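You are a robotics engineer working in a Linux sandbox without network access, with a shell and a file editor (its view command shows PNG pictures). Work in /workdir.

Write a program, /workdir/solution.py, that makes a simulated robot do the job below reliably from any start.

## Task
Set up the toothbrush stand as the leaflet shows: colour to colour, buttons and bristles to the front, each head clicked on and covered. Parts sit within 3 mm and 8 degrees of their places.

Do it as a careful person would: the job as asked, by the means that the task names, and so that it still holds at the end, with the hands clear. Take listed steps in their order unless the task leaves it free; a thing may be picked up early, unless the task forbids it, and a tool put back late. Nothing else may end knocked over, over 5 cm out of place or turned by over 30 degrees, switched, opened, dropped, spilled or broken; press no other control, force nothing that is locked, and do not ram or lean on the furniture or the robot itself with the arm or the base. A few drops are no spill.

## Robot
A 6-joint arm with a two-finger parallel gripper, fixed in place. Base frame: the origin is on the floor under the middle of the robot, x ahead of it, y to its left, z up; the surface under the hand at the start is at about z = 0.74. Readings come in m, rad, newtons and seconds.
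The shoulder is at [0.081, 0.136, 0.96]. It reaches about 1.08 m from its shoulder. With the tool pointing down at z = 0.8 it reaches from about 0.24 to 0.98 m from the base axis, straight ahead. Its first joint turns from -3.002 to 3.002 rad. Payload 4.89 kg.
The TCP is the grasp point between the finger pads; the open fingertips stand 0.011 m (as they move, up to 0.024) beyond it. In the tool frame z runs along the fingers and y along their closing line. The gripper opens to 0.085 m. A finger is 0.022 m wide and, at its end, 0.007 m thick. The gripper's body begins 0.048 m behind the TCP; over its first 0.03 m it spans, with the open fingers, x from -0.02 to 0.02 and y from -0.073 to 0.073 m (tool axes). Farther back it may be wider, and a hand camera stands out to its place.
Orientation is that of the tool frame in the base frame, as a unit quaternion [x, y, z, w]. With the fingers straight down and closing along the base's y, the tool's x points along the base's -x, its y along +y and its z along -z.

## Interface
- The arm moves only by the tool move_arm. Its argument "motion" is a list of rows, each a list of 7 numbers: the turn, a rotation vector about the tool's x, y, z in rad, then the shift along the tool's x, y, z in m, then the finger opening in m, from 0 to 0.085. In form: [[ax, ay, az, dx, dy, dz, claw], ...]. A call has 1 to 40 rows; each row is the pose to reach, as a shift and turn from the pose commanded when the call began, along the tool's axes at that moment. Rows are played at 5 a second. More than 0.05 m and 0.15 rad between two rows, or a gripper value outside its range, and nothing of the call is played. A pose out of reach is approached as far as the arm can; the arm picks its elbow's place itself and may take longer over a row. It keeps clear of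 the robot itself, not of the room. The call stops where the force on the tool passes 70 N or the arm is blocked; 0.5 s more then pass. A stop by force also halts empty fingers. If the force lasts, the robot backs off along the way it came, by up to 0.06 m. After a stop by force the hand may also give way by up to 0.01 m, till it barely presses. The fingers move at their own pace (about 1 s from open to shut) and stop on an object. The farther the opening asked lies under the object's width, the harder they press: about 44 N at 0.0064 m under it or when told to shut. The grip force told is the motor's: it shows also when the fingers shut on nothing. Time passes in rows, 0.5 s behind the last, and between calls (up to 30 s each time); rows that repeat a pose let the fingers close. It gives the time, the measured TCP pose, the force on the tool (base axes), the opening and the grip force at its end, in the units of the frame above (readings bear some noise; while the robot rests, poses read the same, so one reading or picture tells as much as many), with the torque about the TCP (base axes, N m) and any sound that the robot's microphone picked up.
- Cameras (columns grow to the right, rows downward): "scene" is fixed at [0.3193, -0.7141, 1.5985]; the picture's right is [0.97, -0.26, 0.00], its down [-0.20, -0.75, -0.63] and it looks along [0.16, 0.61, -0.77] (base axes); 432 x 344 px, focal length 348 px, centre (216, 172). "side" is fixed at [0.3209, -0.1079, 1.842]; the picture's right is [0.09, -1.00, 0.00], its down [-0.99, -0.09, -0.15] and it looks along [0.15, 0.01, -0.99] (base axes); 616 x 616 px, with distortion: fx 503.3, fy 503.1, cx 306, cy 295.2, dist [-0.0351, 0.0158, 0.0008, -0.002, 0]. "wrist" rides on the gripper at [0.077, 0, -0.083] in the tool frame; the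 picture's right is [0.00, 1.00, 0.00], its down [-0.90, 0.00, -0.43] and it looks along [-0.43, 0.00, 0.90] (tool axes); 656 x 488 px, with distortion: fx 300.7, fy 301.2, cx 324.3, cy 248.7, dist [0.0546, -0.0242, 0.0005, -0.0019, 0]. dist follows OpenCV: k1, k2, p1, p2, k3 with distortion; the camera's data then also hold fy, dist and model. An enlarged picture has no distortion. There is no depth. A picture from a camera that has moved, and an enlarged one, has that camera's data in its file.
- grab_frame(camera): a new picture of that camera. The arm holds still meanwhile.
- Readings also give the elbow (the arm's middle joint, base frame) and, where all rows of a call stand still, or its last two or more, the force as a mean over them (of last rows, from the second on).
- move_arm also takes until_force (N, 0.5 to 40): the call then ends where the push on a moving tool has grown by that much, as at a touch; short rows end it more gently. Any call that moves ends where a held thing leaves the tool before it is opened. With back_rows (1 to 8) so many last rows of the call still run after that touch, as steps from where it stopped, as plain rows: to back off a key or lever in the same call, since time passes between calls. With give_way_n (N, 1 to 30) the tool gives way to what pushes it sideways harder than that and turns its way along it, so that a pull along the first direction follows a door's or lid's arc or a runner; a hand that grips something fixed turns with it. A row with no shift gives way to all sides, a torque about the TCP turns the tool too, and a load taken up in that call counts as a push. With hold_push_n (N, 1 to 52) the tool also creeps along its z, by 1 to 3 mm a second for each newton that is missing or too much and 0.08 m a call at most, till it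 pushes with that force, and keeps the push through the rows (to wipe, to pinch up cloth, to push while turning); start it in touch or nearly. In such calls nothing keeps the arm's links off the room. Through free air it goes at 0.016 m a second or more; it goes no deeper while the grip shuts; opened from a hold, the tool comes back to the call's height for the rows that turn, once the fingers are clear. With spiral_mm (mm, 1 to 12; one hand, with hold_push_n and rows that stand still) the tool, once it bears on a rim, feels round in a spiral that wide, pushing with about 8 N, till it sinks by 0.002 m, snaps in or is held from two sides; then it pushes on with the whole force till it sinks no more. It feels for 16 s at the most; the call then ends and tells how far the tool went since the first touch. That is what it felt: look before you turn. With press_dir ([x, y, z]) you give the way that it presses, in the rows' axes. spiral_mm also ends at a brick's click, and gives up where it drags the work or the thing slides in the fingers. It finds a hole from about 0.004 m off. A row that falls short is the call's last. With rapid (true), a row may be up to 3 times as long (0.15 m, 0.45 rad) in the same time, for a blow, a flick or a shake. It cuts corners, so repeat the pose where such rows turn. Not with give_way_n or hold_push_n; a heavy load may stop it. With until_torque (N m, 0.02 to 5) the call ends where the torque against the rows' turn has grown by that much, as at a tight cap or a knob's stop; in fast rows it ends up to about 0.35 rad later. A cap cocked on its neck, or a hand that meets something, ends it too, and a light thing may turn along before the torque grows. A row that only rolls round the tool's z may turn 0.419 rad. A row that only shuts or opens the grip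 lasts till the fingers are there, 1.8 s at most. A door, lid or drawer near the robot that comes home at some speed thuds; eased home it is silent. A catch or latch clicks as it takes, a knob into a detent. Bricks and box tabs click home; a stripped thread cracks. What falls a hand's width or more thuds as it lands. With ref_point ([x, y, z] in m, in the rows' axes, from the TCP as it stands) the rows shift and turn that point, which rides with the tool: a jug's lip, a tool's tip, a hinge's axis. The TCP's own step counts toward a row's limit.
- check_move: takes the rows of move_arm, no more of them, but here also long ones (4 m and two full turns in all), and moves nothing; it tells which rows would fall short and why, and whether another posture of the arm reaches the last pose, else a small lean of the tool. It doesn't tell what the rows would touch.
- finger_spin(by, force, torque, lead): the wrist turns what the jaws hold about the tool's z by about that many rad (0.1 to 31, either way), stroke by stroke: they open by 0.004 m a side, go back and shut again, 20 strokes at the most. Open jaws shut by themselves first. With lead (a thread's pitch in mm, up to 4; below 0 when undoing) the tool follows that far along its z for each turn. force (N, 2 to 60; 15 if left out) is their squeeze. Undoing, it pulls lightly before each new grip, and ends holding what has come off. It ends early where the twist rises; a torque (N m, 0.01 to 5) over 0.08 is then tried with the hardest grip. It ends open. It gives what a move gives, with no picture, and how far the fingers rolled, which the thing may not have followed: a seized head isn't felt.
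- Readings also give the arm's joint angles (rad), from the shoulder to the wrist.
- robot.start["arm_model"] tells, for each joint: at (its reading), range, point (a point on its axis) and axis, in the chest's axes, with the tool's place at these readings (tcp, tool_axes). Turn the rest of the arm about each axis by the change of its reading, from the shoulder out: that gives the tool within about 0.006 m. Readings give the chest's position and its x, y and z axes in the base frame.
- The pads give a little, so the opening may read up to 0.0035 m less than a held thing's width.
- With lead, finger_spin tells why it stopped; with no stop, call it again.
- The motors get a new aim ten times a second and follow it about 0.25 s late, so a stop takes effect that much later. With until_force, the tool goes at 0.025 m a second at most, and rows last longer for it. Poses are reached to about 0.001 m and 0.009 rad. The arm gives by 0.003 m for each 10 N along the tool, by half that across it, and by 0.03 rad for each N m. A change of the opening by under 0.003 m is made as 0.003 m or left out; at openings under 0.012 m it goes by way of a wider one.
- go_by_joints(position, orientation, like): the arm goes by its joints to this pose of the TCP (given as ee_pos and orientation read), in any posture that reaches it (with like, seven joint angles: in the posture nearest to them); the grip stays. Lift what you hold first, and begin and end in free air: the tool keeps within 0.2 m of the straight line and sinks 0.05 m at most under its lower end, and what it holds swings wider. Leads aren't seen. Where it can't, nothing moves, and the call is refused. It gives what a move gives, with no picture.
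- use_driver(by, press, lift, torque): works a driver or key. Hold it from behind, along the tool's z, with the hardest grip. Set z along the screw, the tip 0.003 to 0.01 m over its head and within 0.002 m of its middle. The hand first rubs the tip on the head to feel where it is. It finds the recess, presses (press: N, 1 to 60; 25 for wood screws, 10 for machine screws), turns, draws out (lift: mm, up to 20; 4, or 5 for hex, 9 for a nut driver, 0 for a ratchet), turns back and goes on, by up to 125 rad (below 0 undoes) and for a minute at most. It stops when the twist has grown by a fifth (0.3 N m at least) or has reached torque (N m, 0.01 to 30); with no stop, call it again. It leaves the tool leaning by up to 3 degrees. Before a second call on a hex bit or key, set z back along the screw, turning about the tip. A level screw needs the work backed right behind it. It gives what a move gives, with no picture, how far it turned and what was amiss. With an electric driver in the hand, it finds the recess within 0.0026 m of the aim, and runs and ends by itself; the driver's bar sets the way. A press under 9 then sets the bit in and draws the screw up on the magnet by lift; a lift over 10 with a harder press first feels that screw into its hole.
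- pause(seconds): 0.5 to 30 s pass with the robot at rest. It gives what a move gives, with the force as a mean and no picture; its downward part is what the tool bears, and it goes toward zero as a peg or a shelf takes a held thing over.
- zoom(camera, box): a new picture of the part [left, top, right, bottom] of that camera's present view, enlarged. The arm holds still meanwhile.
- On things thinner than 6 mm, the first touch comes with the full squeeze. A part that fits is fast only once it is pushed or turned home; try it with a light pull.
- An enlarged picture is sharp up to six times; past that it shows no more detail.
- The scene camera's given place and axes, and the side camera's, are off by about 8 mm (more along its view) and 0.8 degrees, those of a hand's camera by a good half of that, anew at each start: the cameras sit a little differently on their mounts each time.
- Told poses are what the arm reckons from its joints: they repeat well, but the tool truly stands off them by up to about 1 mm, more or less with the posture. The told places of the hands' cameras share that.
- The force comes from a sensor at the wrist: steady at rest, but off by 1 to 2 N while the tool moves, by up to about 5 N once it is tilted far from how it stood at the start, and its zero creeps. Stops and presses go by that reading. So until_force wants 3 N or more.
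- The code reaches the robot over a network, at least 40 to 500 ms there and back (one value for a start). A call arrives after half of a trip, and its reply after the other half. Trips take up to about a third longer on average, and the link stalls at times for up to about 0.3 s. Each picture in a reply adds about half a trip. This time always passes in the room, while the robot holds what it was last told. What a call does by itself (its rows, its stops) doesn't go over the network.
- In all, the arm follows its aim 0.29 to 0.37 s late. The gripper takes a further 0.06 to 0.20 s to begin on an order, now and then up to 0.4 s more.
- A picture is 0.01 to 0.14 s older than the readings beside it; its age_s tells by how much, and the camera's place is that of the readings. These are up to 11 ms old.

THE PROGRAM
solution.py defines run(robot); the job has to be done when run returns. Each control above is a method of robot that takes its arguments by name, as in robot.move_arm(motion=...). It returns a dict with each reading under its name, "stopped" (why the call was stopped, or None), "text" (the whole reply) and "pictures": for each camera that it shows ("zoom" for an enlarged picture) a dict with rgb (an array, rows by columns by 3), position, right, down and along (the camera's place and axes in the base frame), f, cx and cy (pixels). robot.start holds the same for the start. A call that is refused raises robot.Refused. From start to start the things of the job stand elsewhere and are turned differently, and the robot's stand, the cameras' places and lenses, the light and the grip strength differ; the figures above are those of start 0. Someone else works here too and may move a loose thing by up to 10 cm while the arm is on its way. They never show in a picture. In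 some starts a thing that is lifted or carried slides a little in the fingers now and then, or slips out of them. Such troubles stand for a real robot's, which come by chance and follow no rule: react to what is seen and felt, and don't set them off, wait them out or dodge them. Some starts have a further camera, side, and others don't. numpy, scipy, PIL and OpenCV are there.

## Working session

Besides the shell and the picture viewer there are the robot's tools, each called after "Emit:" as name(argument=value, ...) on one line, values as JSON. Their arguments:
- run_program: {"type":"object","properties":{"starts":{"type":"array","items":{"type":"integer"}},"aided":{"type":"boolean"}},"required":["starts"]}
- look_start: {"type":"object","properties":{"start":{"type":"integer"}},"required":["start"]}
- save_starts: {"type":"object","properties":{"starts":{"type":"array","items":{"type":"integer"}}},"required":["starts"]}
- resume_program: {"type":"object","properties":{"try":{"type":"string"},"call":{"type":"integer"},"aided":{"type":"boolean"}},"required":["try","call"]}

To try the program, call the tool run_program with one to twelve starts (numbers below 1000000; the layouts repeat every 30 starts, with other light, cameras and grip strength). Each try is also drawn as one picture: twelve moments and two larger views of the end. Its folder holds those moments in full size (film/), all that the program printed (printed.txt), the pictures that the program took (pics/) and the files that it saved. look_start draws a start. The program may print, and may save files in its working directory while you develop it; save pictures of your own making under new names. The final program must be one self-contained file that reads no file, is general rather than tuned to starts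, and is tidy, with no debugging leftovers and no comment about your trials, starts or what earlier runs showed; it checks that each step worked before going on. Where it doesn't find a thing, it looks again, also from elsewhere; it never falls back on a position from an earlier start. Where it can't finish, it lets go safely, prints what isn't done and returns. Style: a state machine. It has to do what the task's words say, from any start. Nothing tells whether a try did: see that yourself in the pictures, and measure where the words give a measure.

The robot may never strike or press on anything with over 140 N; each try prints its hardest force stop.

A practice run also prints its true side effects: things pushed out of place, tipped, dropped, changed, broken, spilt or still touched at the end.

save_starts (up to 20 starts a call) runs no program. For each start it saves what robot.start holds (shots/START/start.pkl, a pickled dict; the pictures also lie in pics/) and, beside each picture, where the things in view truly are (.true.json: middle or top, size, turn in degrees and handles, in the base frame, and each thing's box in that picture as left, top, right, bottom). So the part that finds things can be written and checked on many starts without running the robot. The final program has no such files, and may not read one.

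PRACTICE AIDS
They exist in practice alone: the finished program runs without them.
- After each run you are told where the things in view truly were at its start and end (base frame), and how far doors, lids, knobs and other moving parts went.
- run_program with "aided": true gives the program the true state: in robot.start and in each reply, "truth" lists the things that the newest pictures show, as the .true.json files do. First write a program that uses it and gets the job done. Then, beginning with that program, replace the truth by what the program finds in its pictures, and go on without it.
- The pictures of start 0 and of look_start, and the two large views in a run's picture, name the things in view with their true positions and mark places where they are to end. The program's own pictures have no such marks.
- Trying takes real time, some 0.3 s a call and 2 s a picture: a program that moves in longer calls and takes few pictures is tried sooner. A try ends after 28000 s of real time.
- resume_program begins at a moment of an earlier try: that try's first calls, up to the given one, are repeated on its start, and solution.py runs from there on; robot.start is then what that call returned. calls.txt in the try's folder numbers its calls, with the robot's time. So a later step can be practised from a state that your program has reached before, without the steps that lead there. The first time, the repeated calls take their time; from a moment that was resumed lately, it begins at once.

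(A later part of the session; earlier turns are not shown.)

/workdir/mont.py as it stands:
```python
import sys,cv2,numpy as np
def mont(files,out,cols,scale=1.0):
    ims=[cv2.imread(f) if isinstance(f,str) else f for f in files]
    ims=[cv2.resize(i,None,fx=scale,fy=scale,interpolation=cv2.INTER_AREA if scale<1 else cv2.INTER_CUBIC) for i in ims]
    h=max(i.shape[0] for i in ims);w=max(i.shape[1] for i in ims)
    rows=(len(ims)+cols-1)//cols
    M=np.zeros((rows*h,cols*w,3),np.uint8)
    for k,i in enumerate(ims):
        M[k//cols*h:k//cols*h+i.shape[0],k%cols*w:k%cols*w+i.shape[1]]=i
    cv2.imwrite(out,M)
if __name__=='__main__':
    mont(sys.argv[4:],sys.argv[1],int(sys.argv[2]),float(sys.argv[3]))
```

View /tmp/m.png

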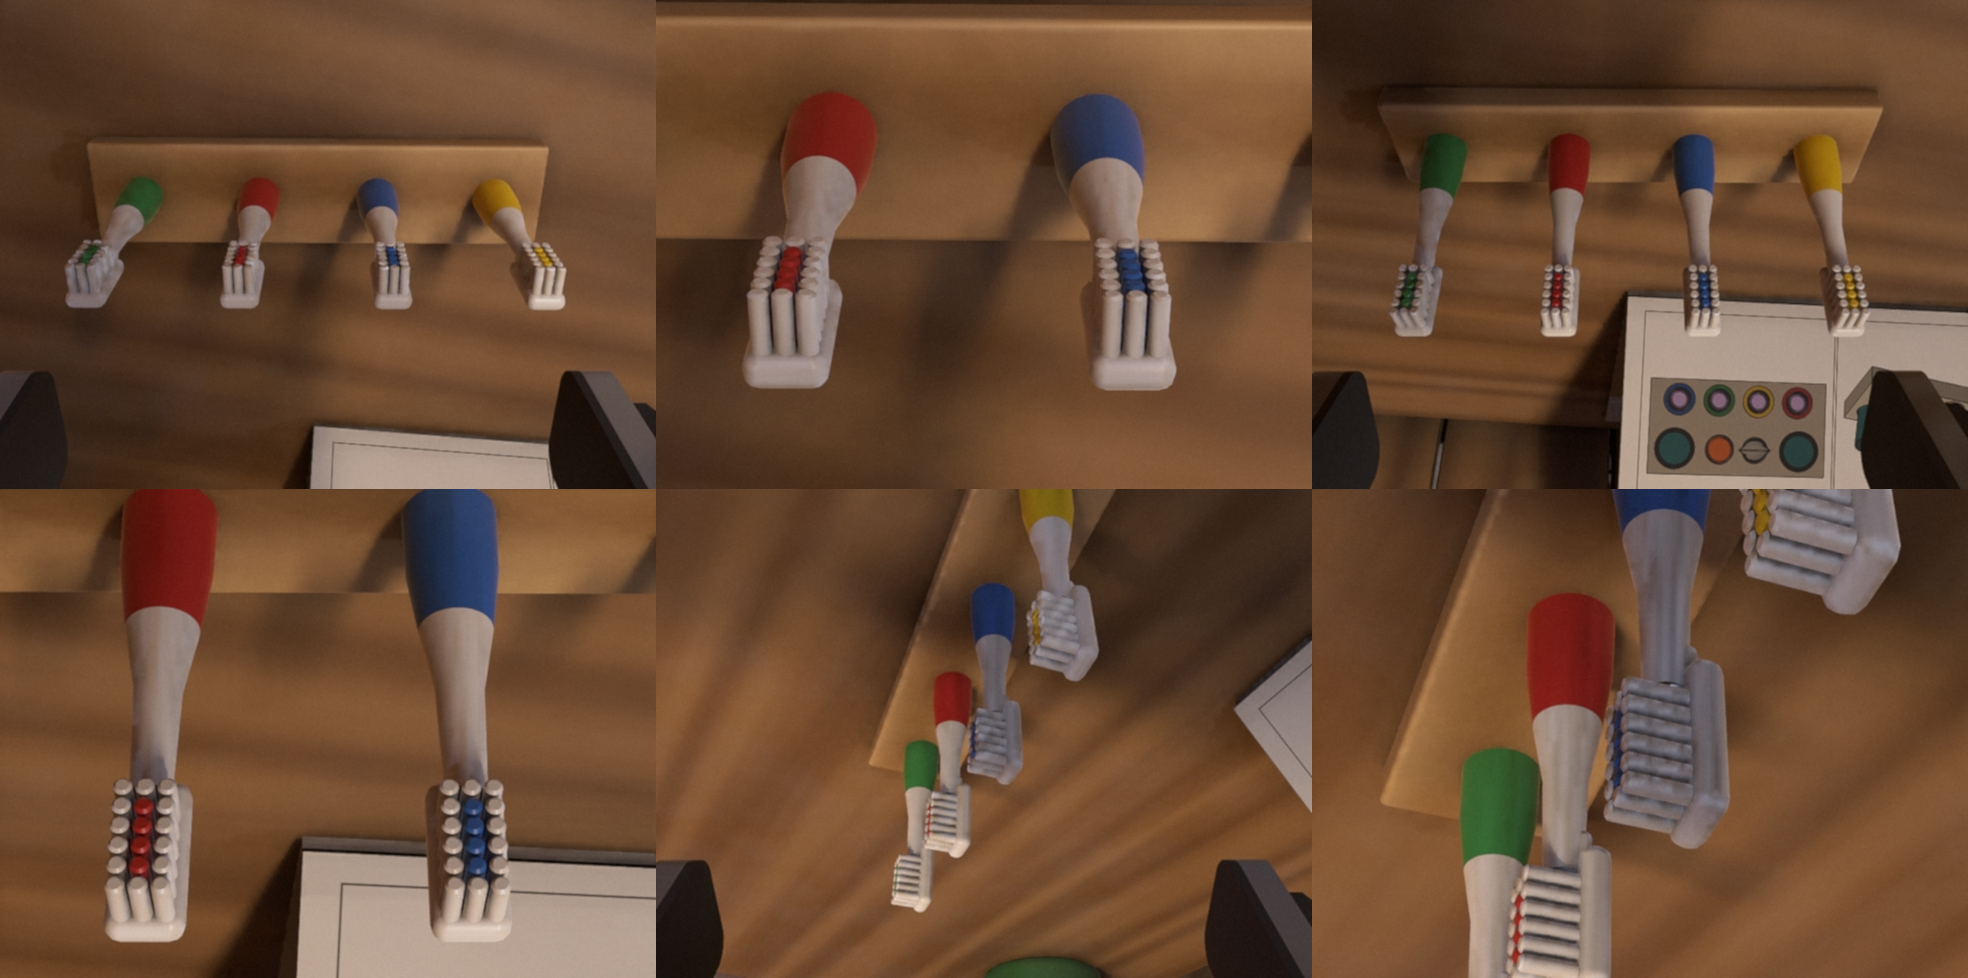

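View /tmp/m2.png

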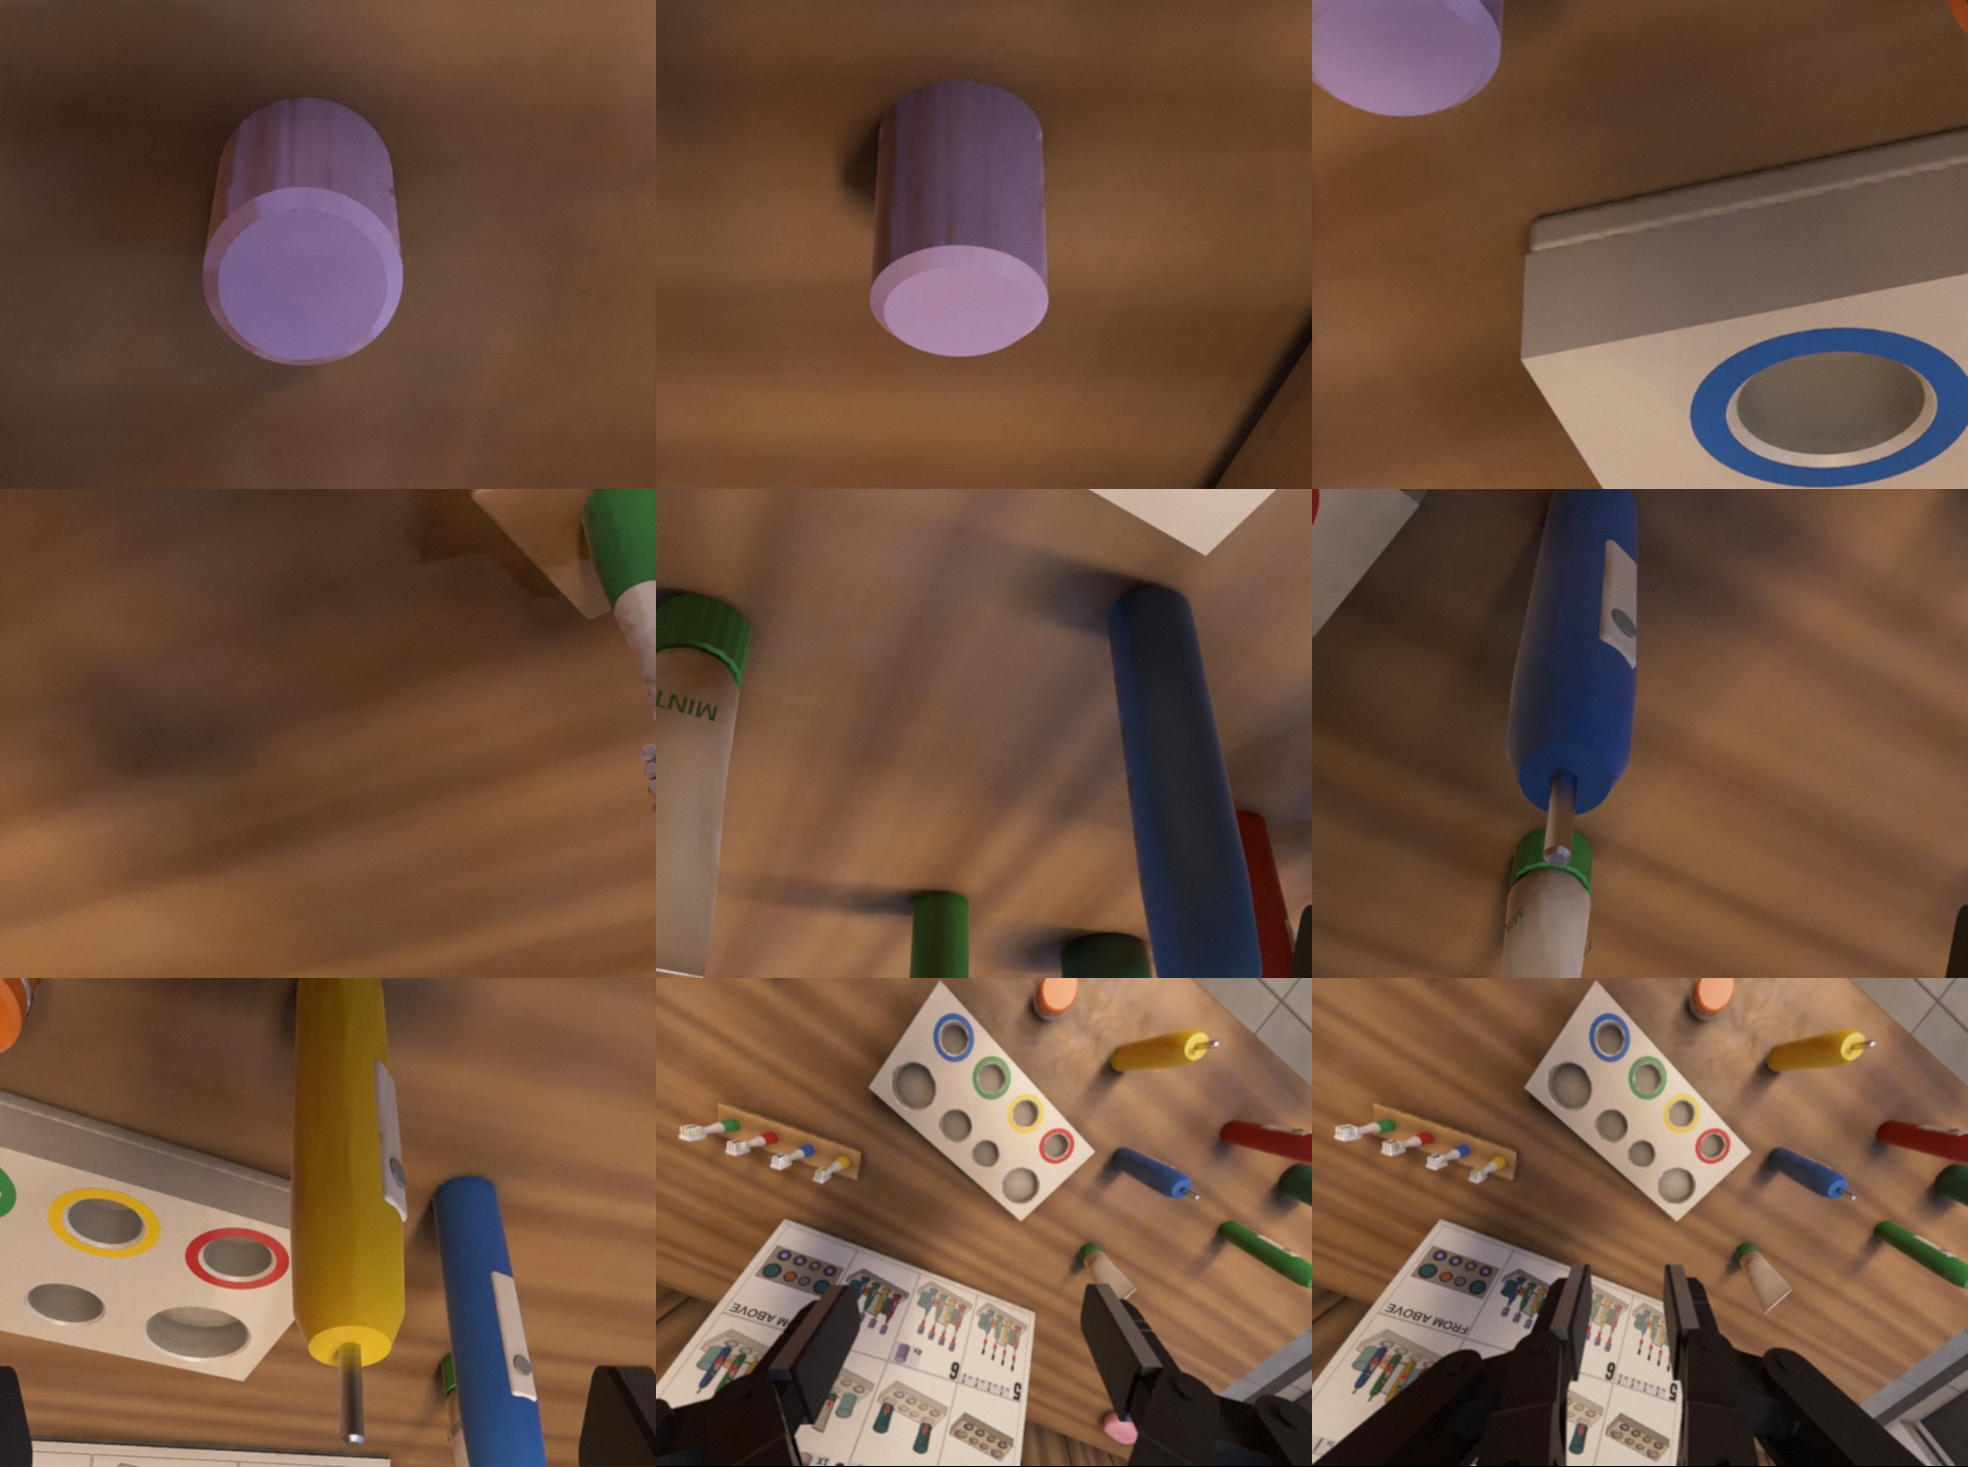

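```bash
cd /workdir; python3 - <<'E'
import pickle,numpy as np
from scipy.spatial.transform import Rotation as Rot
L=pickle.load(open('runs/004_start0/log.pkl','rb'))
for i,P in enumerate(L[:38]):
    if i<16 and i%2: continue
    p,R=P['cmd']
    Rc=np.array([P['right'],P['down'],P['along']]).T
    print(i,P['tag'],(1000*(np.array(P['ee'])-p)).round(1),Rot.from_matrix(R.T@Rot.from_quat(P['q']).as_matrix()).as_rotvec().round(3),P['j'], (1000*R.T@(P['position']-np.array(P['ee']))).round(1),np.degrees(Rot.from_matrix(R.T@Rc).as_euler('xyz')).round(2))
E
```

```text
0 stand [-0.1 -0.5 -0.1] [ 0.     0.004 -0.001] [-0.576, -0.037, 0.0, 2.105, 2.065, 1.573, -0.368] [ 75.9  -0.8 -82.8] [-25.33  -0.1   89.99]
2 stand [-0.3  0.2 -0.5] [ 0.004  0.001 -0.001] [-0.466, 0.387, 0.0, 1.531, 1.494, 1.682, -0.234] [ 75.9  -0.4 -83.1] [-25.44  -0.22  90.  ]
4 stand [-0.2 -0.3  0.2] [ 0.    -0.     0.002] [-0.639, 0.101, 0.0, 1.96, 2.061, 1.573, -1.998] [ 78.   -1.1 -82.5] [-2.55e+01  6.00e-02  9.01e+01]
6 stand [ 0.1 -0.2 -0. ] [ 0.    -0.     0.003] [-0.433, 0.087, 0.0, 1.976, 2.063, 1.571, 1.349] [ 76.3   0.7 -82.7] [-2.553e+01  1.000e-02  9.022e+01]
8 stand [-0.5 -0.2 -0.2] [-0.    -0.003  0.002] [-0.857, -0.585, 0.0, 2.538, 2.238, 1.361, -0.616] [ 76.3  -0.7 -82.7] [-2.558e+01 -1.000e-02  9.020e+01]
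10 stand [-0.1 -0.2 -0. ] [-0.002 -0.001  0.001] [-0.656, 0.005, 0.0, 2.096, 2.204, 1.332, 1.974] [ 76.4   1.  -82.7] [-25.56   0.14  90.07]
12 stand [-0.  -0.3 -0.1] [-0.002 -0.002 -0.001] [-0.621, 0.211, 0.0, 1.682, 1.576, 1.428, 0.403] [ 75.8  -0.4 -82.7] [-25.56   0.11  89.99]
14 stand [-0.4 -0.4 -0.2] [0.001 0.002 0.002] [-0.853, -0.084, 0.0, 2.126, 2.046, 1.398, -1.55] [ 77.   -0.8 -82.8] [-25.39  -0.15  90.15]
16 heads [-0.5 -0.3 -0.3] [ 0.    -0.     0.002] [-0.688, 0.592, 0.0, 1.414, 2.005, 1.571, -0.878] [ 76.7  -0.8 -82.9] [-2.556e+01 -8.000e-02  9.019e+01]
17 headz [-0.5 -0.3 -0.3] [ 0.    -0.     0.002] [-0.688, 0.592, 0.0, 1.414, 2.005, 1.571, -0.878] [ 76.8  -0.8 -82.9] [-25.6   -0.1   90.19]
18 headzz [-0.5 -0.3 -0.3] [ 0.    -0.     0.002] [-0.688, 0.592, 0.0, 1.414, 2.005, 1.571, -0.878] [ 76.8  -0.8 -83. ] [-25.61  -0.11  90.2 ]
19 heads [-0.4 -0.9  0.6] [ 0.001 -0.005  0.003] [-0.925, 0.459, 0.0, 1.888, 2.599, 1.103, -1.054] [ 77.3  -0.6 -82.3] [-25.73  -0.15  90.22]
20 headz [-0.4 -0.9  0.6] [ 0.001 -0.005  0.003] [-0.925, 0.459, 0.0, 1.888, 2.599, 1.103, -1.054] [ 77.4  -0.6 -82.2] [-25.73  -0.13  90.22]
21 headzz [-0.4 -0.9  0.6] [ 0.001 -0.005  0.003] [-0.925, 0.459, 0.0, 1.888, 2.599, 1.103, -1.054] [ 77.4  -0.6 -82.1] [-25.72  -0.12  90.23]
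22 heads [-0.2 -0.2 -0. ] [-0.003  0.    -0.   ] [-0.56, 0.471, 0.0, 1.859, 2.723, 1.77, 0.449] [ 76.   -0.3 -82.5] [-2.552e+01  5.000e-02  9.007e+01]
23 headz [-0.2 -0.2 -0. ] [-0.003  0.    -0.   ] [-0.56, 0.471, 0.0, 1.859, 2.723, 1.77, 0.449] [ 76.   -0.3 -82.5] [-2.551e+01  5.000e-02  9.005e+01]
24 headzz [-0.2 -0.2 -0. ] [-0.003  0.    -0.   ] [-0.56, 0.471, 0.0, 1.859, 2.723, 1.77, 0.449] [ 76.   -0.3 -82.5] [-2.551e+01  6.000e-02  9.004e+01]
25 cover [-0.2 -0.2  0.3] [ 0.    -0.     0.002] [-0.979, 0.206, 0.0, 2.147, 2.353, 1.571, -0.977] [ 76.6  -0.7 -83. ] [-2.551e+01 -6.000e-02  9.014e+01]
26 coverz [-0.2 -0.2  0.3] [ 0.    -0.     0.002] [-0.979, 0.206, 0.0, 2.147, 2.353, 1.571, -0.977] [ 76.5  -0.6 -83. ] [-2.549e+01 -7.000e-02  9.014e+01]
27 cover [-0.5  0.1  0.3] [ 0.002  0.001 -0.   ] [-1.335, 0.056, 0.0, 2.463, 2.628, 1.148, -1.311] [ 76.7  -0.9 -82.6] [-25.51  -0.11  90.08]
28 coverz [-0.5  0.1  0.3] [ 0.002  0.001 -0.   ] [-1.335, 0.056, 0.0, 2.463, 2.628, 1.148, -1.311] [ 76.7  -0.9 -82.6] [-25.51  -0.1   90.09]
29 floss [  17.1 -144.6  -28. ] [-0.223 -0.003 -0.475] [-1.112, -0.396, 0.0, 2.779, 2.752, 1.33, -0.545] [ 63.1 -52.9 -76.1] [-28.69  12.33  62.3 ]
30 cup [188.7 -30.2 -28.8] [-0.225  0.002 -0.478] [-0.859, 0.593, 0.0, 1.719, 2.726, 1.428, -0.307] [ 62.7 -53.1 -76.3] [-28.5   12.42  62.29]
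31 tube [-24.2 -11.2 -28.2] [-0.219  0.    -0.48 ] [-0.452, 0.291, 0.0, 1.803, 1.773, 1.272, -2.426] [ 64.5 -53.7 -77.1] [-28.45  12.23  62.05]
32 tube [-78.6 -59.  -28.2] [-0.088 -0.002 -0.52 ] [-0.288, -0.208, 0.0, 2.321, 2.238, 1.445, -0.808] [ 64.8 -45.9 -80.5] [-26.91   4.73  60.19]
33 handle [ -43.8 -123.6  -28.4] [-0.23  -0.002 -0.48 ] [-0.998, -0.756, 0.0, 2.712, 2.108, 1.157, -1.199] [ 63.6 -54.  -76. ] [-28.7   12.44  62.11]
34 fing [ 26.5 -28.3 -27.6] [ 0.002 -0.002 -0.528] [-0.499, 0.068, 0.0, 1.681, 1.751, 1.571, -1.026] [ 66.2 -39.8 -82.6] [-25.54  -0.08  59.8 ]
35 fing [ 26.5 -28.3 -28.1] [ 0.002 -0.002 -0.528] [-0.499, 0.068, 0.0, 1.682, 1.752, 1.571, -1.026] [ 66.1 -39.6 -82.6] [-25.54  -0.1   59.79]
36 fing [ 26.5 -28.3 -28.1] [ 0.002 -0.002 -0.528] [-0.499, 0.068, 0.0, 1.682, 1.752, 1.571, -1.026] [ 66.1 -39.7 -82.6] [-25.54  -0.1   59.79]
37 fing [ 26.5 -28.3 -28.1] [ 0.    -0.002 -0.528] [-0.499, 0.068, 0.0, 1.682, 1.752, 1.571, -1.026] [ 66.1 -39.6 -82.6] [-25.54  -0.1   59.79]
```

```bash
cd /workdir; cat > dev/vis0.py <<'E'
import numpy as np, cv2
from scipy.spatial.transform import Rotation as Rot
from scipy.ndimage import map_coordinates
from scipy.optimize import least_squares
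class View:
    def __init__(s,P):
        s.P=P; s.rgb=P['rgb']; s.f=P['f']; s.fy=P.get('fy',P['f']); s.c=np.array([P['cx'],P['cy']])-0.5
        s.dist=np.array(P.get('dist',[0]*5),float)
        R=np.array([P['right'],P['down'],P['along']]).T
        u,_,vt=np.linalg.svd(R); s.R0=u@vt; s.t0=np.array(P['position'],float); s.set(np.zeros(6))
        s.img=cv2.GaussianBlur(s.rgb.astype(np.float32),(0,0),0.8)
    def set(s,d):
        s.R=s.R0@Rot.from_rotvec(d[3:6]).as_matrix(); s.t=s.t0+s.R0@d[:3]
    def proj(s,X):
        q=(np.asarray(X)-s.t)@s.R; x=q[...,0]/q[...,2]; y=q[...,1]/q[...,2]
        k1,k2,p1,p2,k3=s.dist; r2=x*x+y*y; g=1+k1*r2+k2*r2*r2
        return np.stack([s.f*(x*g+2*p1*x*y+p2*(r2+2*x*x))+s.c[0],s.fy*(y*g+p1*(r2+2*y*y)+2*p2*x*y)+s.c[1]],-1)
    def ray(s,uv):
        uv=np.asarray(uv,float).reshape(-1,1,2)
        K=np.array([[s.f,0,s.c[0]],[0,s.fy,s.c[1]],[0,0,1]])
        n=cv2.undistortPoints(uv,K,s.dist).reshape(-1,2)
        return np.c_[n,np.ones(len(n))]@s.R.T
    def onz(s,uv,z):
        d=s.ray(uv); return s.t+d*((z-s.t[2])/d[:,2])[:,None]
    def sample(s,uv):
        uv=np.asarray(uv,np.float32); sh=uv.shape[:-1]
        return np.stack([map_coordinates(s.img[...,k],[uv[...,1].ravel(),uv[...,0].ravel()],order=1,mode='nearest') for k in range(3)],-1).reshape(*sh,3)
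    def edges(s,uv,n,w):
        ts=np.arange(-w-1,w+1.01,0.5); pr=s.sample(uv[:,None]+n[:,None]*ts[None,:,None])
        g=np.linalg.norm(pr[:,2:]-pr[:,:-2],axis=2); k=np.clip(g.argmax(1),1,g.shape[1]-2); i=np.arange(len(k))
        a,b,c=g[i,k-1],g[i,k],g[i,k+1]; off=np.clip(0.5*(a-c)/np.minimum(a-2*b+c,-1e-6),-1,1)
        H,W=s.rgb.shape[:2]
        ok=(uv[:,0]>w+2)&(uv[:,0]<W-w-3)&(uv[:,1]>w+2)&(uv[:,1]<H-w-3)&(b>=a)&(b>=c)
        return ts[k+1]+off*0.5,b*ok
    def rect(s,org,yaw,z,xs,ys):
        X,Y=np.meshgrid(xs,ys); c,sn=np.cos(yaw),np.sin(yaw)
        P=np.stack([org[0]+c*X-sn*Y,org[1]+sn*X+c*Y,X*0+z],-1); uv=s.proj(P).astype(np.float32)
        return cv2.remap(s.rgb,uv[...,0],uv[...,1],cv2.INTER_CUBIC)
E
python3 - <<'E'
import sys; sys.path.insert(0,'dev')
from vis0 import *; import pickle
from mont import mont
L=pickle.load(open('runs/004_start0/log.pkl','rb'))
ims=[]
for i in (1,3,5,11):
    v=View(L[i]); im=v.rect([0.543,-0.132],np.radians(-102),0.768,np.arange(-0.14,0.14,0.0003333),np.arange(0.08,-0.08,-0.0003333))
    ims.append(im[...,::-1])
mont(ims,'/tmp/m.png',2,1)
E
```

```text
(no output)
```

View /tmp/m.png

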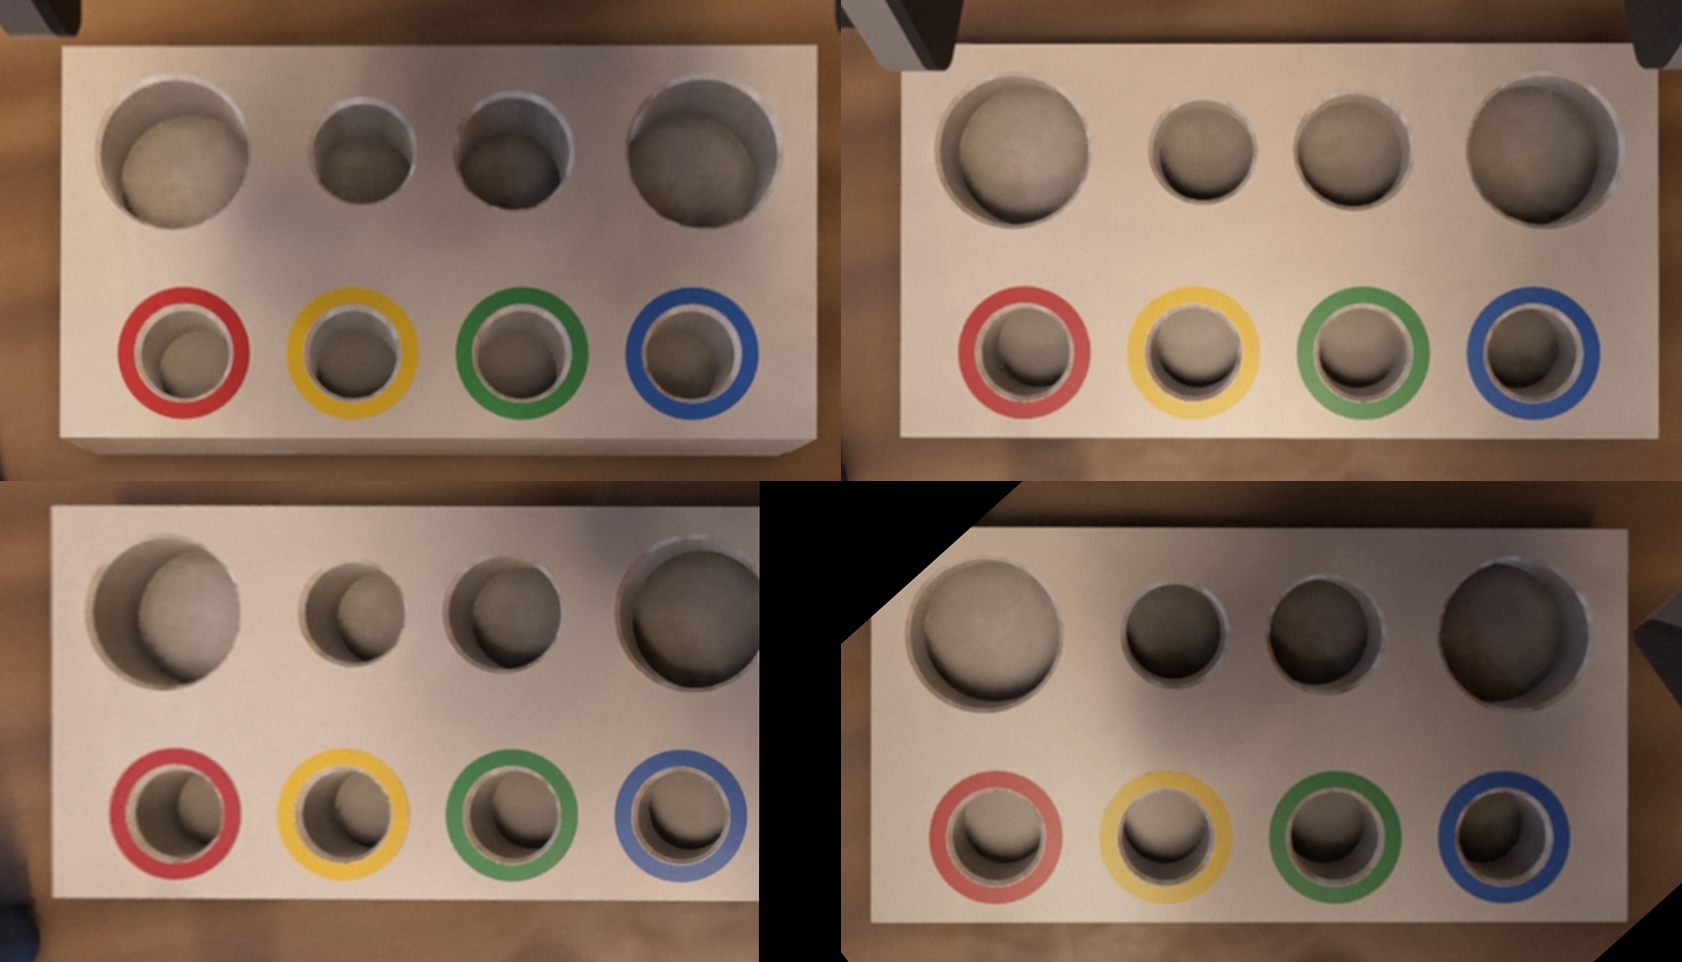

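```bash
cd /workdir; cat > dev/fit_stand.py <<'E'
import sys; sys.path.insert(0,'dev')
from vis0 import *; import pickle
np.set_printoptions(suppress=True,linewidth=160,precision=3)
L=pickle.load(open(sys.argv[1],'rb'))
V=[View(p) for p in L if p['tag'] in('standz',)]
VW=[View(p) for p in L if p['tag'] in('stand',)]
def model(g):
    pts=[];tan=[];ids=[]
    a=np.linspace(0,2*np.pi,40,endpoint=False); C=np.c_[np.cos(a),np.sin(a)]; T=np.c_[-np.sin(a),np.cos(a)]
    for k in range(4):
        pts.append(np.array([g[k],g[4]])+C*g[5]);tan.append(T);ids+=[k]*40
    for sgn in(-1,1):
        t=np.linspace(-.12,.12,40); pts.append(np.c_[t,t*0+sgn*.065]);tan.append(np.c_[t*0+1,t*0]);ids+=[4]*40
        t=np.linspace(-.06,.06,20); pts.append(np.c_[t*0+sgn*.125,t]);tan.append(np.c_[t*0,t*0+1]);ids+=[4]*20
    return np.vstack(pts),np.vstack(tan),np.array(ids)
def world(p,q):
    c,s=np.cos(p[2]),np.sin(p[2]); return np.c_[p[0]+c*q[:,0]-s*q[:,1],p[1]+s*q[:,0]+c*q[:,1],np.full(len(q),p[3])]
g=np.array([-.084,-.028,.028,.084,-.037,.0217])
def single(v):
    p=np.array([0.543,-0.132,np.radians(-102),0.768])
    m={}
    for k,col in enumerate('rygb'):
        pass
    best=None
    q,t,ids=model(g)
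    G=cv2.magnitude(*[cv2.Sobel(cv2.GaussianBlur(v.img,(0,0),1.5),cv2.CV_32F,*o).max(2) for o in((1,0),(0,1))])
    for dx in np.arange(-.014,.0141,.001):
        for dy in np.arange(-.014,.0141,.001):
            uv=v.proj(world(p+[dx,dy,0,0],q)); sc=np.sqrt(map_coordinates(G,uv.T[::-1],order=1)).sum()
            if best is None or sc>best[0]: best=(sc,dx,dy)
    p+=[best[1],best[2],0,0]
    for w in (4,3,2):
        uv=v.proj(world(p,q)); tt=v.proj(world(p,q+t*1e-4))-uv; n=np.c_[tt[:,1],-tt[:,0]];n/=np.linalg.norm(n,axis=1)[:,None]
        o,st=v.edges(uv,n,w); ok=st>6; e=uv+n*o[:,None]
        def res(x):
            v.set(x); return ((v.proj(world(p,q))-e)*n).sum(1)[ok]
        r=least_squares(res,v.d if hasattr(v,'d') else np.zeros(6),loss='cauchy',f_scale=0.3,x_scale=1e-3); v.d=r.x; v.set(r.x)
    v.e,v.n,v.ok=e,n,ok&(np.abs(((v.proj(world(p,q))-e)*n).sum(1))<1)
    return np.median(abs(r.fun)),v.ok.sum()
print([single(v) for v in V]);print([single(v) for v in VW])
for name,VV in(('zoom',V),('wide',VW),('both',V+VW)):
  for mode in ('told','ee'):
    for v in VV:
        if mode=='ee':
            Rt=v.R0@Rot.from_euler('xyz',[-25.52,0,90],degrees=True).as_matrix().T
            v.t0=np.array(v.P['ee'])+Rt@[.077,0,-.083]
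        else: v.t0=np.array(v.P['position'])
    def res(x,split=False):
        q,t,ids=model(x[10:16]); W=world(x[:4],q); W[ids<4,2]+=x[16]; out=[]
        for v in VV:
            v.set(x[4:10]); out.append(((v.proj(W)-v.e)*v.n).sum(1)[v.ok]*0.3/v.f*1000)
        return out if split else np.concatenate(out)
    r=least_squares(res,np.r_[0.543,-0.132,np.radians(-102),0.768,np.zeros(6),g,0],x_scale=1e-3)
    x=r.x; print(name,mode,'stand',x[[0,1,3]]*1000,np.degrees(x[2]),'he',x[4:7]*1000,np.degrees(x[7:10]),'g',x[10:]*1000,'rms mm',r.fun.std().round(3))
    out=[]
    for v in VV:
        q,t,ids=model(x[10:16]); v.set(x[4:10])
        rr=least_squares(lambda p:((v.proj(world(p,q))-v.e)*v.n).sum(1)[v.ok],x[:4],x_scale=1e-3); out.append((rr.x-x[:4])*1000)
    if name!='both':print(np.array(out).T.round(2))
E
python3 dev/fit_stand.py runs/004_start0/log.pkl
```

```text
[(np.float64(0.18670577904499897), np.int64(280)), (np.float64(0.2863207047574192), np.int64(274)), (np.float64(0.1476051446565278), np.int64(256)), (np.float64(0.14758618855254824), np.int64(254)), (np.float64(0.10694142614486957), np.int64(280)), (np.float64(0.1498859522437619), np.int64(270)), (np.float64(0.1555174288326645), np.int64(274)), (np.float64(0.13489200721826777), np.int64(273))]
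[(np.float64(0.07134554847183608), np.int64(279)), (np.float64(0.09547999259324524), np.int64(275)), (np.float64(0.07818883348920674), np.int64(280)), (np.float64(0.0655015672342397), np.int64(280)), (np.float64(0.10144158359789895), np.int64(279)), (np.float64(0.10995283129289019), np.int64(280)), (np.float64(0.0808164929645976), np.int64(280)), (np.float64(0.0938143283590917), np.int64(280))]
zoom told stand [ 543.895 -133.035  767.875] -102.08660317147277 he [ 2.776 -0.209  3.34 ] [-0.285  0.418  0.069] g [-83.902 -27.964  27.949  83.859 -36.982  21.849   0.064] rms mm 0.131
[[ 0.02  0.13  0.01 -0.11 -0.11  0.02 -0.07  0.1 ]
 [ 0.05  0.13 -0.02  0.18 -0.17 -0.23  0.14  0.03]
 [ 0.   -0.21 -0.03  0.05 -0.33 -0.3   0.12 -0.11]
 [-0.11  0.01 -0.18  0.16  0.21  0.13  0.07  0.01]]
zoom ee stand [ 543.441 -132.089  768.192] -101.91706407443355 he [ 2.098 -0.283  3.543] [-0.327  0.523 -0.089] g [-83.818 -27.922  27.954  83.825 -36.991  21.836   0.174] rms mm 0.122
[[ 0.05  0.01 -0.15 -0.06 -0.07  0.14  0.07  0.05]
 [-0.1  -0.14  0.16 -0.09 -0.03  0.12  0.07  0.09]
 [ 0.17 -0.24  0.32  0.26  0.4  -0.6   0.05  0.15]
 [-0.01 -0.05  0.08  0.13 -0.01  0.09  0.22  0.11]]
wide told stand [ 543.897 -133.05   767.787] -102.16982003059547 he [ 2.901 -0.073  3.754] [-0.257  0.387  0.147] g [-83.767 -27.947  27.886  83.743 -36.915  21.688   0.205] rms mm 0.183
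[[-0.06  0.15 -0.03 -0.11 -0.16  0.03 -0.07 -0.  ]
 [-0.04  0.08  0.11  0.14 -0.12 -0.22  0.17 -0.05]
 [-0.24 -0.56  0.13 -0.26  0.    0.06  0.16  0.19]
 [-0.04 -0.08 -0.19  0.16  0.46  0.15  0.03  0.22]]
wide ee stand [ 543.367 -132.037  768.22 ] -101.85184693265268 he [ 1.624 -0.306  3.734] [-0.32   0.592 -0.14 ] g [-83.74  -27.924  27.904  83.746 -36.932  21.687   0.216] rms mm 0.21
[[-0.1   0.05 -0.21 -0.1  -0.2   0.28  0.09 -0.03]
 [-0.16 -0.15  0.37 -0.12 -0.01  0.12  0.07 -0.1 ]
 [-0.04 -0.74  0.67  0.09  1.24 -0.49 -0.04  0.58]
 [ 0.07 -0.09  0.05  0.12  0.16  0.13  0.29  0.34]]
both told stand [ 543.9   -133.044  767.813] -102.12881591528962 he [ 2.839 -0.126  3.588] [-0.269  0.402  0.108] g [-83.821 -27.951  27.913  83.788 -36.947  21.765   0.156] rms mm 0.17
both ee stand [ 543.405 -132.058  768.203] -101.88654275005734 he [ 1.847 -0.293  3.646] [-0.323  0.559 -0.113] g [-83.772 -27.916  27.933  83.788 -36.96   21.76    0.197] rms mm 0.186
```

```bash
cd /workdir; python3 mont.py /tmp/m.png 5 0.64 $(for i in $(seq 0 19); do echo shots/$i/pics/000_side.png; done)
cat > dev/truth.py <<'E'
import json,glob,pickle,numpy as np
def truth(s):
    T={}
    for f in glob.glob(f'/workdir/shots/{s}/pics/*.true.json'):
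        for t in json.load(open(f))['things']:
            T[(t['name'],tuple(t['centre']))]=t
    return [T[k] for k in sorted(T)]
E
python3 - <<'E'
import sys; sys.path.insert(0,'dev')
from truth import *
from scipy.spatial.transform import Rotation as Rot
np.set_printoptions(suppress=True,linewidth=160,precision=3)
allp=[]
for s in range(20):
    T=truth(s); st=[t for t in T if 'stand' in t['name']][0]
    d=pickle.load(open(f'shots/{s}/start.pkl','rb')); P=d['pictures']['wrist']
    Rt=np.array([P['right'],P['down'],P['along']]).T@Rot.from_euler('xyz',[-25.52,0,90],degrees=True).as_matrix().T
    off=(P['position']-np.array(d['ee_pos'])-Rt@[.077,0,-.083])*1000
    O=[t for t in T if t is not st]; allp+=[t['centre'][:2] for t in O]
    y=np.radians(st['yaw']); R=np.array([[np.cos(y),-np.sin(y)],[np.sin(y),np.cos(y)]])
    ds=[(np.linalg.norm(np.maximum(abs((np.array(t['centre'][:2])-st['centre'][:2])@R)-[.125,.065],0)),t['name']) for t in O]
    dd=[(np.linalg.norm(np.subtract(a['centre'][:2],b['centre'][:2])),a['name'],b['name']) for i,a in enumerate(O) for b in O[:i] if not('brush head' in a['name'] and 'brush head' in b['name'])]
    print(s,len(T),'stand',st['centre'][:2],st['yaw'],'hy',[t['yaw'] for t in O if 'handle' in t['name']],'rack',[t['yaw'] for t in O if 'brush head' in t['name']][:1],'minstand %.3f %s'%min(ds),'min %.3f %s/%s'%min(dd),off.round(1), set(t['tilt'] for t in T))
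allp=np.array(allp); print(allp.min(0),allp.max(0),np.linalg.norm(allp,axis=1).min(),np.linalg.norm(allp,axis=1).max())
E
```

```text
0 16 stand [0.543, -0.132] -102.0 hy [-107.0, -67.0, -45.0, -137.0] rack [-79.0] minstand 0.050 blue toothbrush handle min 0.082 head cover/floss pot [ 0.5 -1.1 -0.4] {0}
1 16 stand [0.677, -0.154] -89.0 hy [-107.0, -81.0, -88.0, -73.0] rack [-58.0] minstand 0.066 rinse cup min 0.061 red toothbrush handle/blue toothbrush handle [-1.  -0.1 -0.3] {0}
2 16 stand [0.601, -0.036] 147.0 hy [-106.0, -29.0, -88.0, -127.0] rack [-79.0] minstand 0.067 yellow brush head min 0.057 head cover/head cover [-0.4 -0.9 -0.4] {0}
3 16 stand [0.587, -0.121] -85.0 hy [-78.0, -29.0, -80.0, -88.0] rack [-96.0] minstand 0.084 red toothbrush handle min 0.058 head cover/head cover [ 0.3 -0.7 -0.2] {0}
4 16 stand [0.697, -0.12] -86.0 hy [-101.0, -36.0, -68.0, -147.0] rack [-89.0] minstand 0.044 floss pot min 0.058 head cover/head cover [-0.3 -0.5 -0.3] {0}
5 16 stand [0.599, -0.03] -90.0 hy [-72.0, -50.0, -67.0, -117.0] rack [-116.0] minstand 0.055 blue toothbrush handle min 0.064 head cover/head cover [-0.7  0.3 -0.3] {0}
6 16 stand [0.559, 0.011] -100.0 hy [-101.0, -64.0, -72.0, -134.0] rack [-102.0] minstand 0.068 yellow toothbrush handle min 0.070 red toothbrush handle/blue toothbrush handle [ 0.9  0.7 -0.6] {0}
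7 16 stand [0.617, -0.09] 108.0 hy [-103.0, -59.0, -84.0, -135.0] rack [-80.0] minstand 0.073 yellow brush head min 0.056 head cover/head cover [-1.7 -0.6 -0.8] {0}
8 16 stand [0.621, -0.038] -86.0 hy [-108.0, -95.0, -60.0, -130.0] rack [-72.0] minstand 0.050 blue toothbrush handle min 0.064 head cover/head cover [-0.1 -0.7 -0.1] {0}
9 16 stand [0.705, -0.108] -87.0 hy [-134.0, -78.0, -110.0, -123.0] rack [-94.0] minstand 0.050 head cover min 0.061 green toothbrush handle/blue toothbrush handle [ 1.2 -0.  -0.2] {0}
10 16 stand [0.644, -0.01] -87.0 hy [-131.0, -82.0, -82.0, -123.0] rack [-89.0] minstand 0.082 head cover min 0.046 head cover/head cover [ 1.5 -0.5 -0.2] {0}
11 16 stand [0.678, -0.099] -77.0 hy [-98.0, -104.0, -77.0, -104.0] rack [-99.0] minstand 0.034 toothpaste tube min 0.060 head cover/head cover [ 0.3  0.9 -0. ] {0}
12 16 stand [0.639, 0.0] -91.0 hy [-98.0, -42.0, -85.0, -121.0] rack [-127.0] minstand 0.047 yellow toothbrush handle min 0.059 head cover/head cover [-0.2 -0.7 -0.2] {0}
13 16 stand [0.67, 0.003] -93.0 hy [-79.0, -56.0, -94.0, -144.0] rack [-86.0] minstand 0.051 blue toothbrush handle min 0.074 rinse cup/head cover [-0.9 -0.7  0. ] {0}
14 16 stand [0.727, -0.137] -90.0 hy [-86.0, -103.0, -76.0, -102.0] rack [-85.0] minstand 0.057 yellow toothbrush handle min 0.057 red toothbrush handle/blue toothbrush handle [ 0.6 -0.2 -0.4] {0}
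15 16 stand [0.67, -0.075] -97.0 hy [-79.0, -87.0, -64.0, -101.0] rack [-105.0] minstand 0.046 yellow brush head min 0.067 head cover/head cover [ 0.4 -1.  -0.2] {0}
16 16 stand [0.592, -0.023] -85.0 hy [-127.0, -92.0, -112.0, -99.0] rack [-80.0] minstand 0.043 yellow toothbrush handle min 0.064 head cover/floss pot [-0.5  0.3 -0.4] {0}
17 16 stand [0.554, 0.045] 12.0 hy [-67.0, -85.0, -92.0, -128.0] rack [-97.0] minstand 0.090 head cover min 0.066 rinse cup/blue toothbrush handle [-0.5  0.9 -0.2] {0}
18 16 stand [0.62, -0.161] 89.0 hy [-114.0, -58.0, -69.0, -85.0] rack [-55.0] minstand 0.048 floss pot min 0.054 head cover/head cover [-0.8 -0.3 -0. ] {0}
19 16 stand [0.631, -0.005] -75.0 hy [-82.0, -52.0, -81.0, -108.0] rack [-93.0] minstand 0.055 toothpaste tube min 0.046 head cover/head cover [-0.5 -0.4 -0.1] {0}
[ 0.347 -0.605] [0.902 0.397] 0.39327598451977713 0.9732774527338028
```

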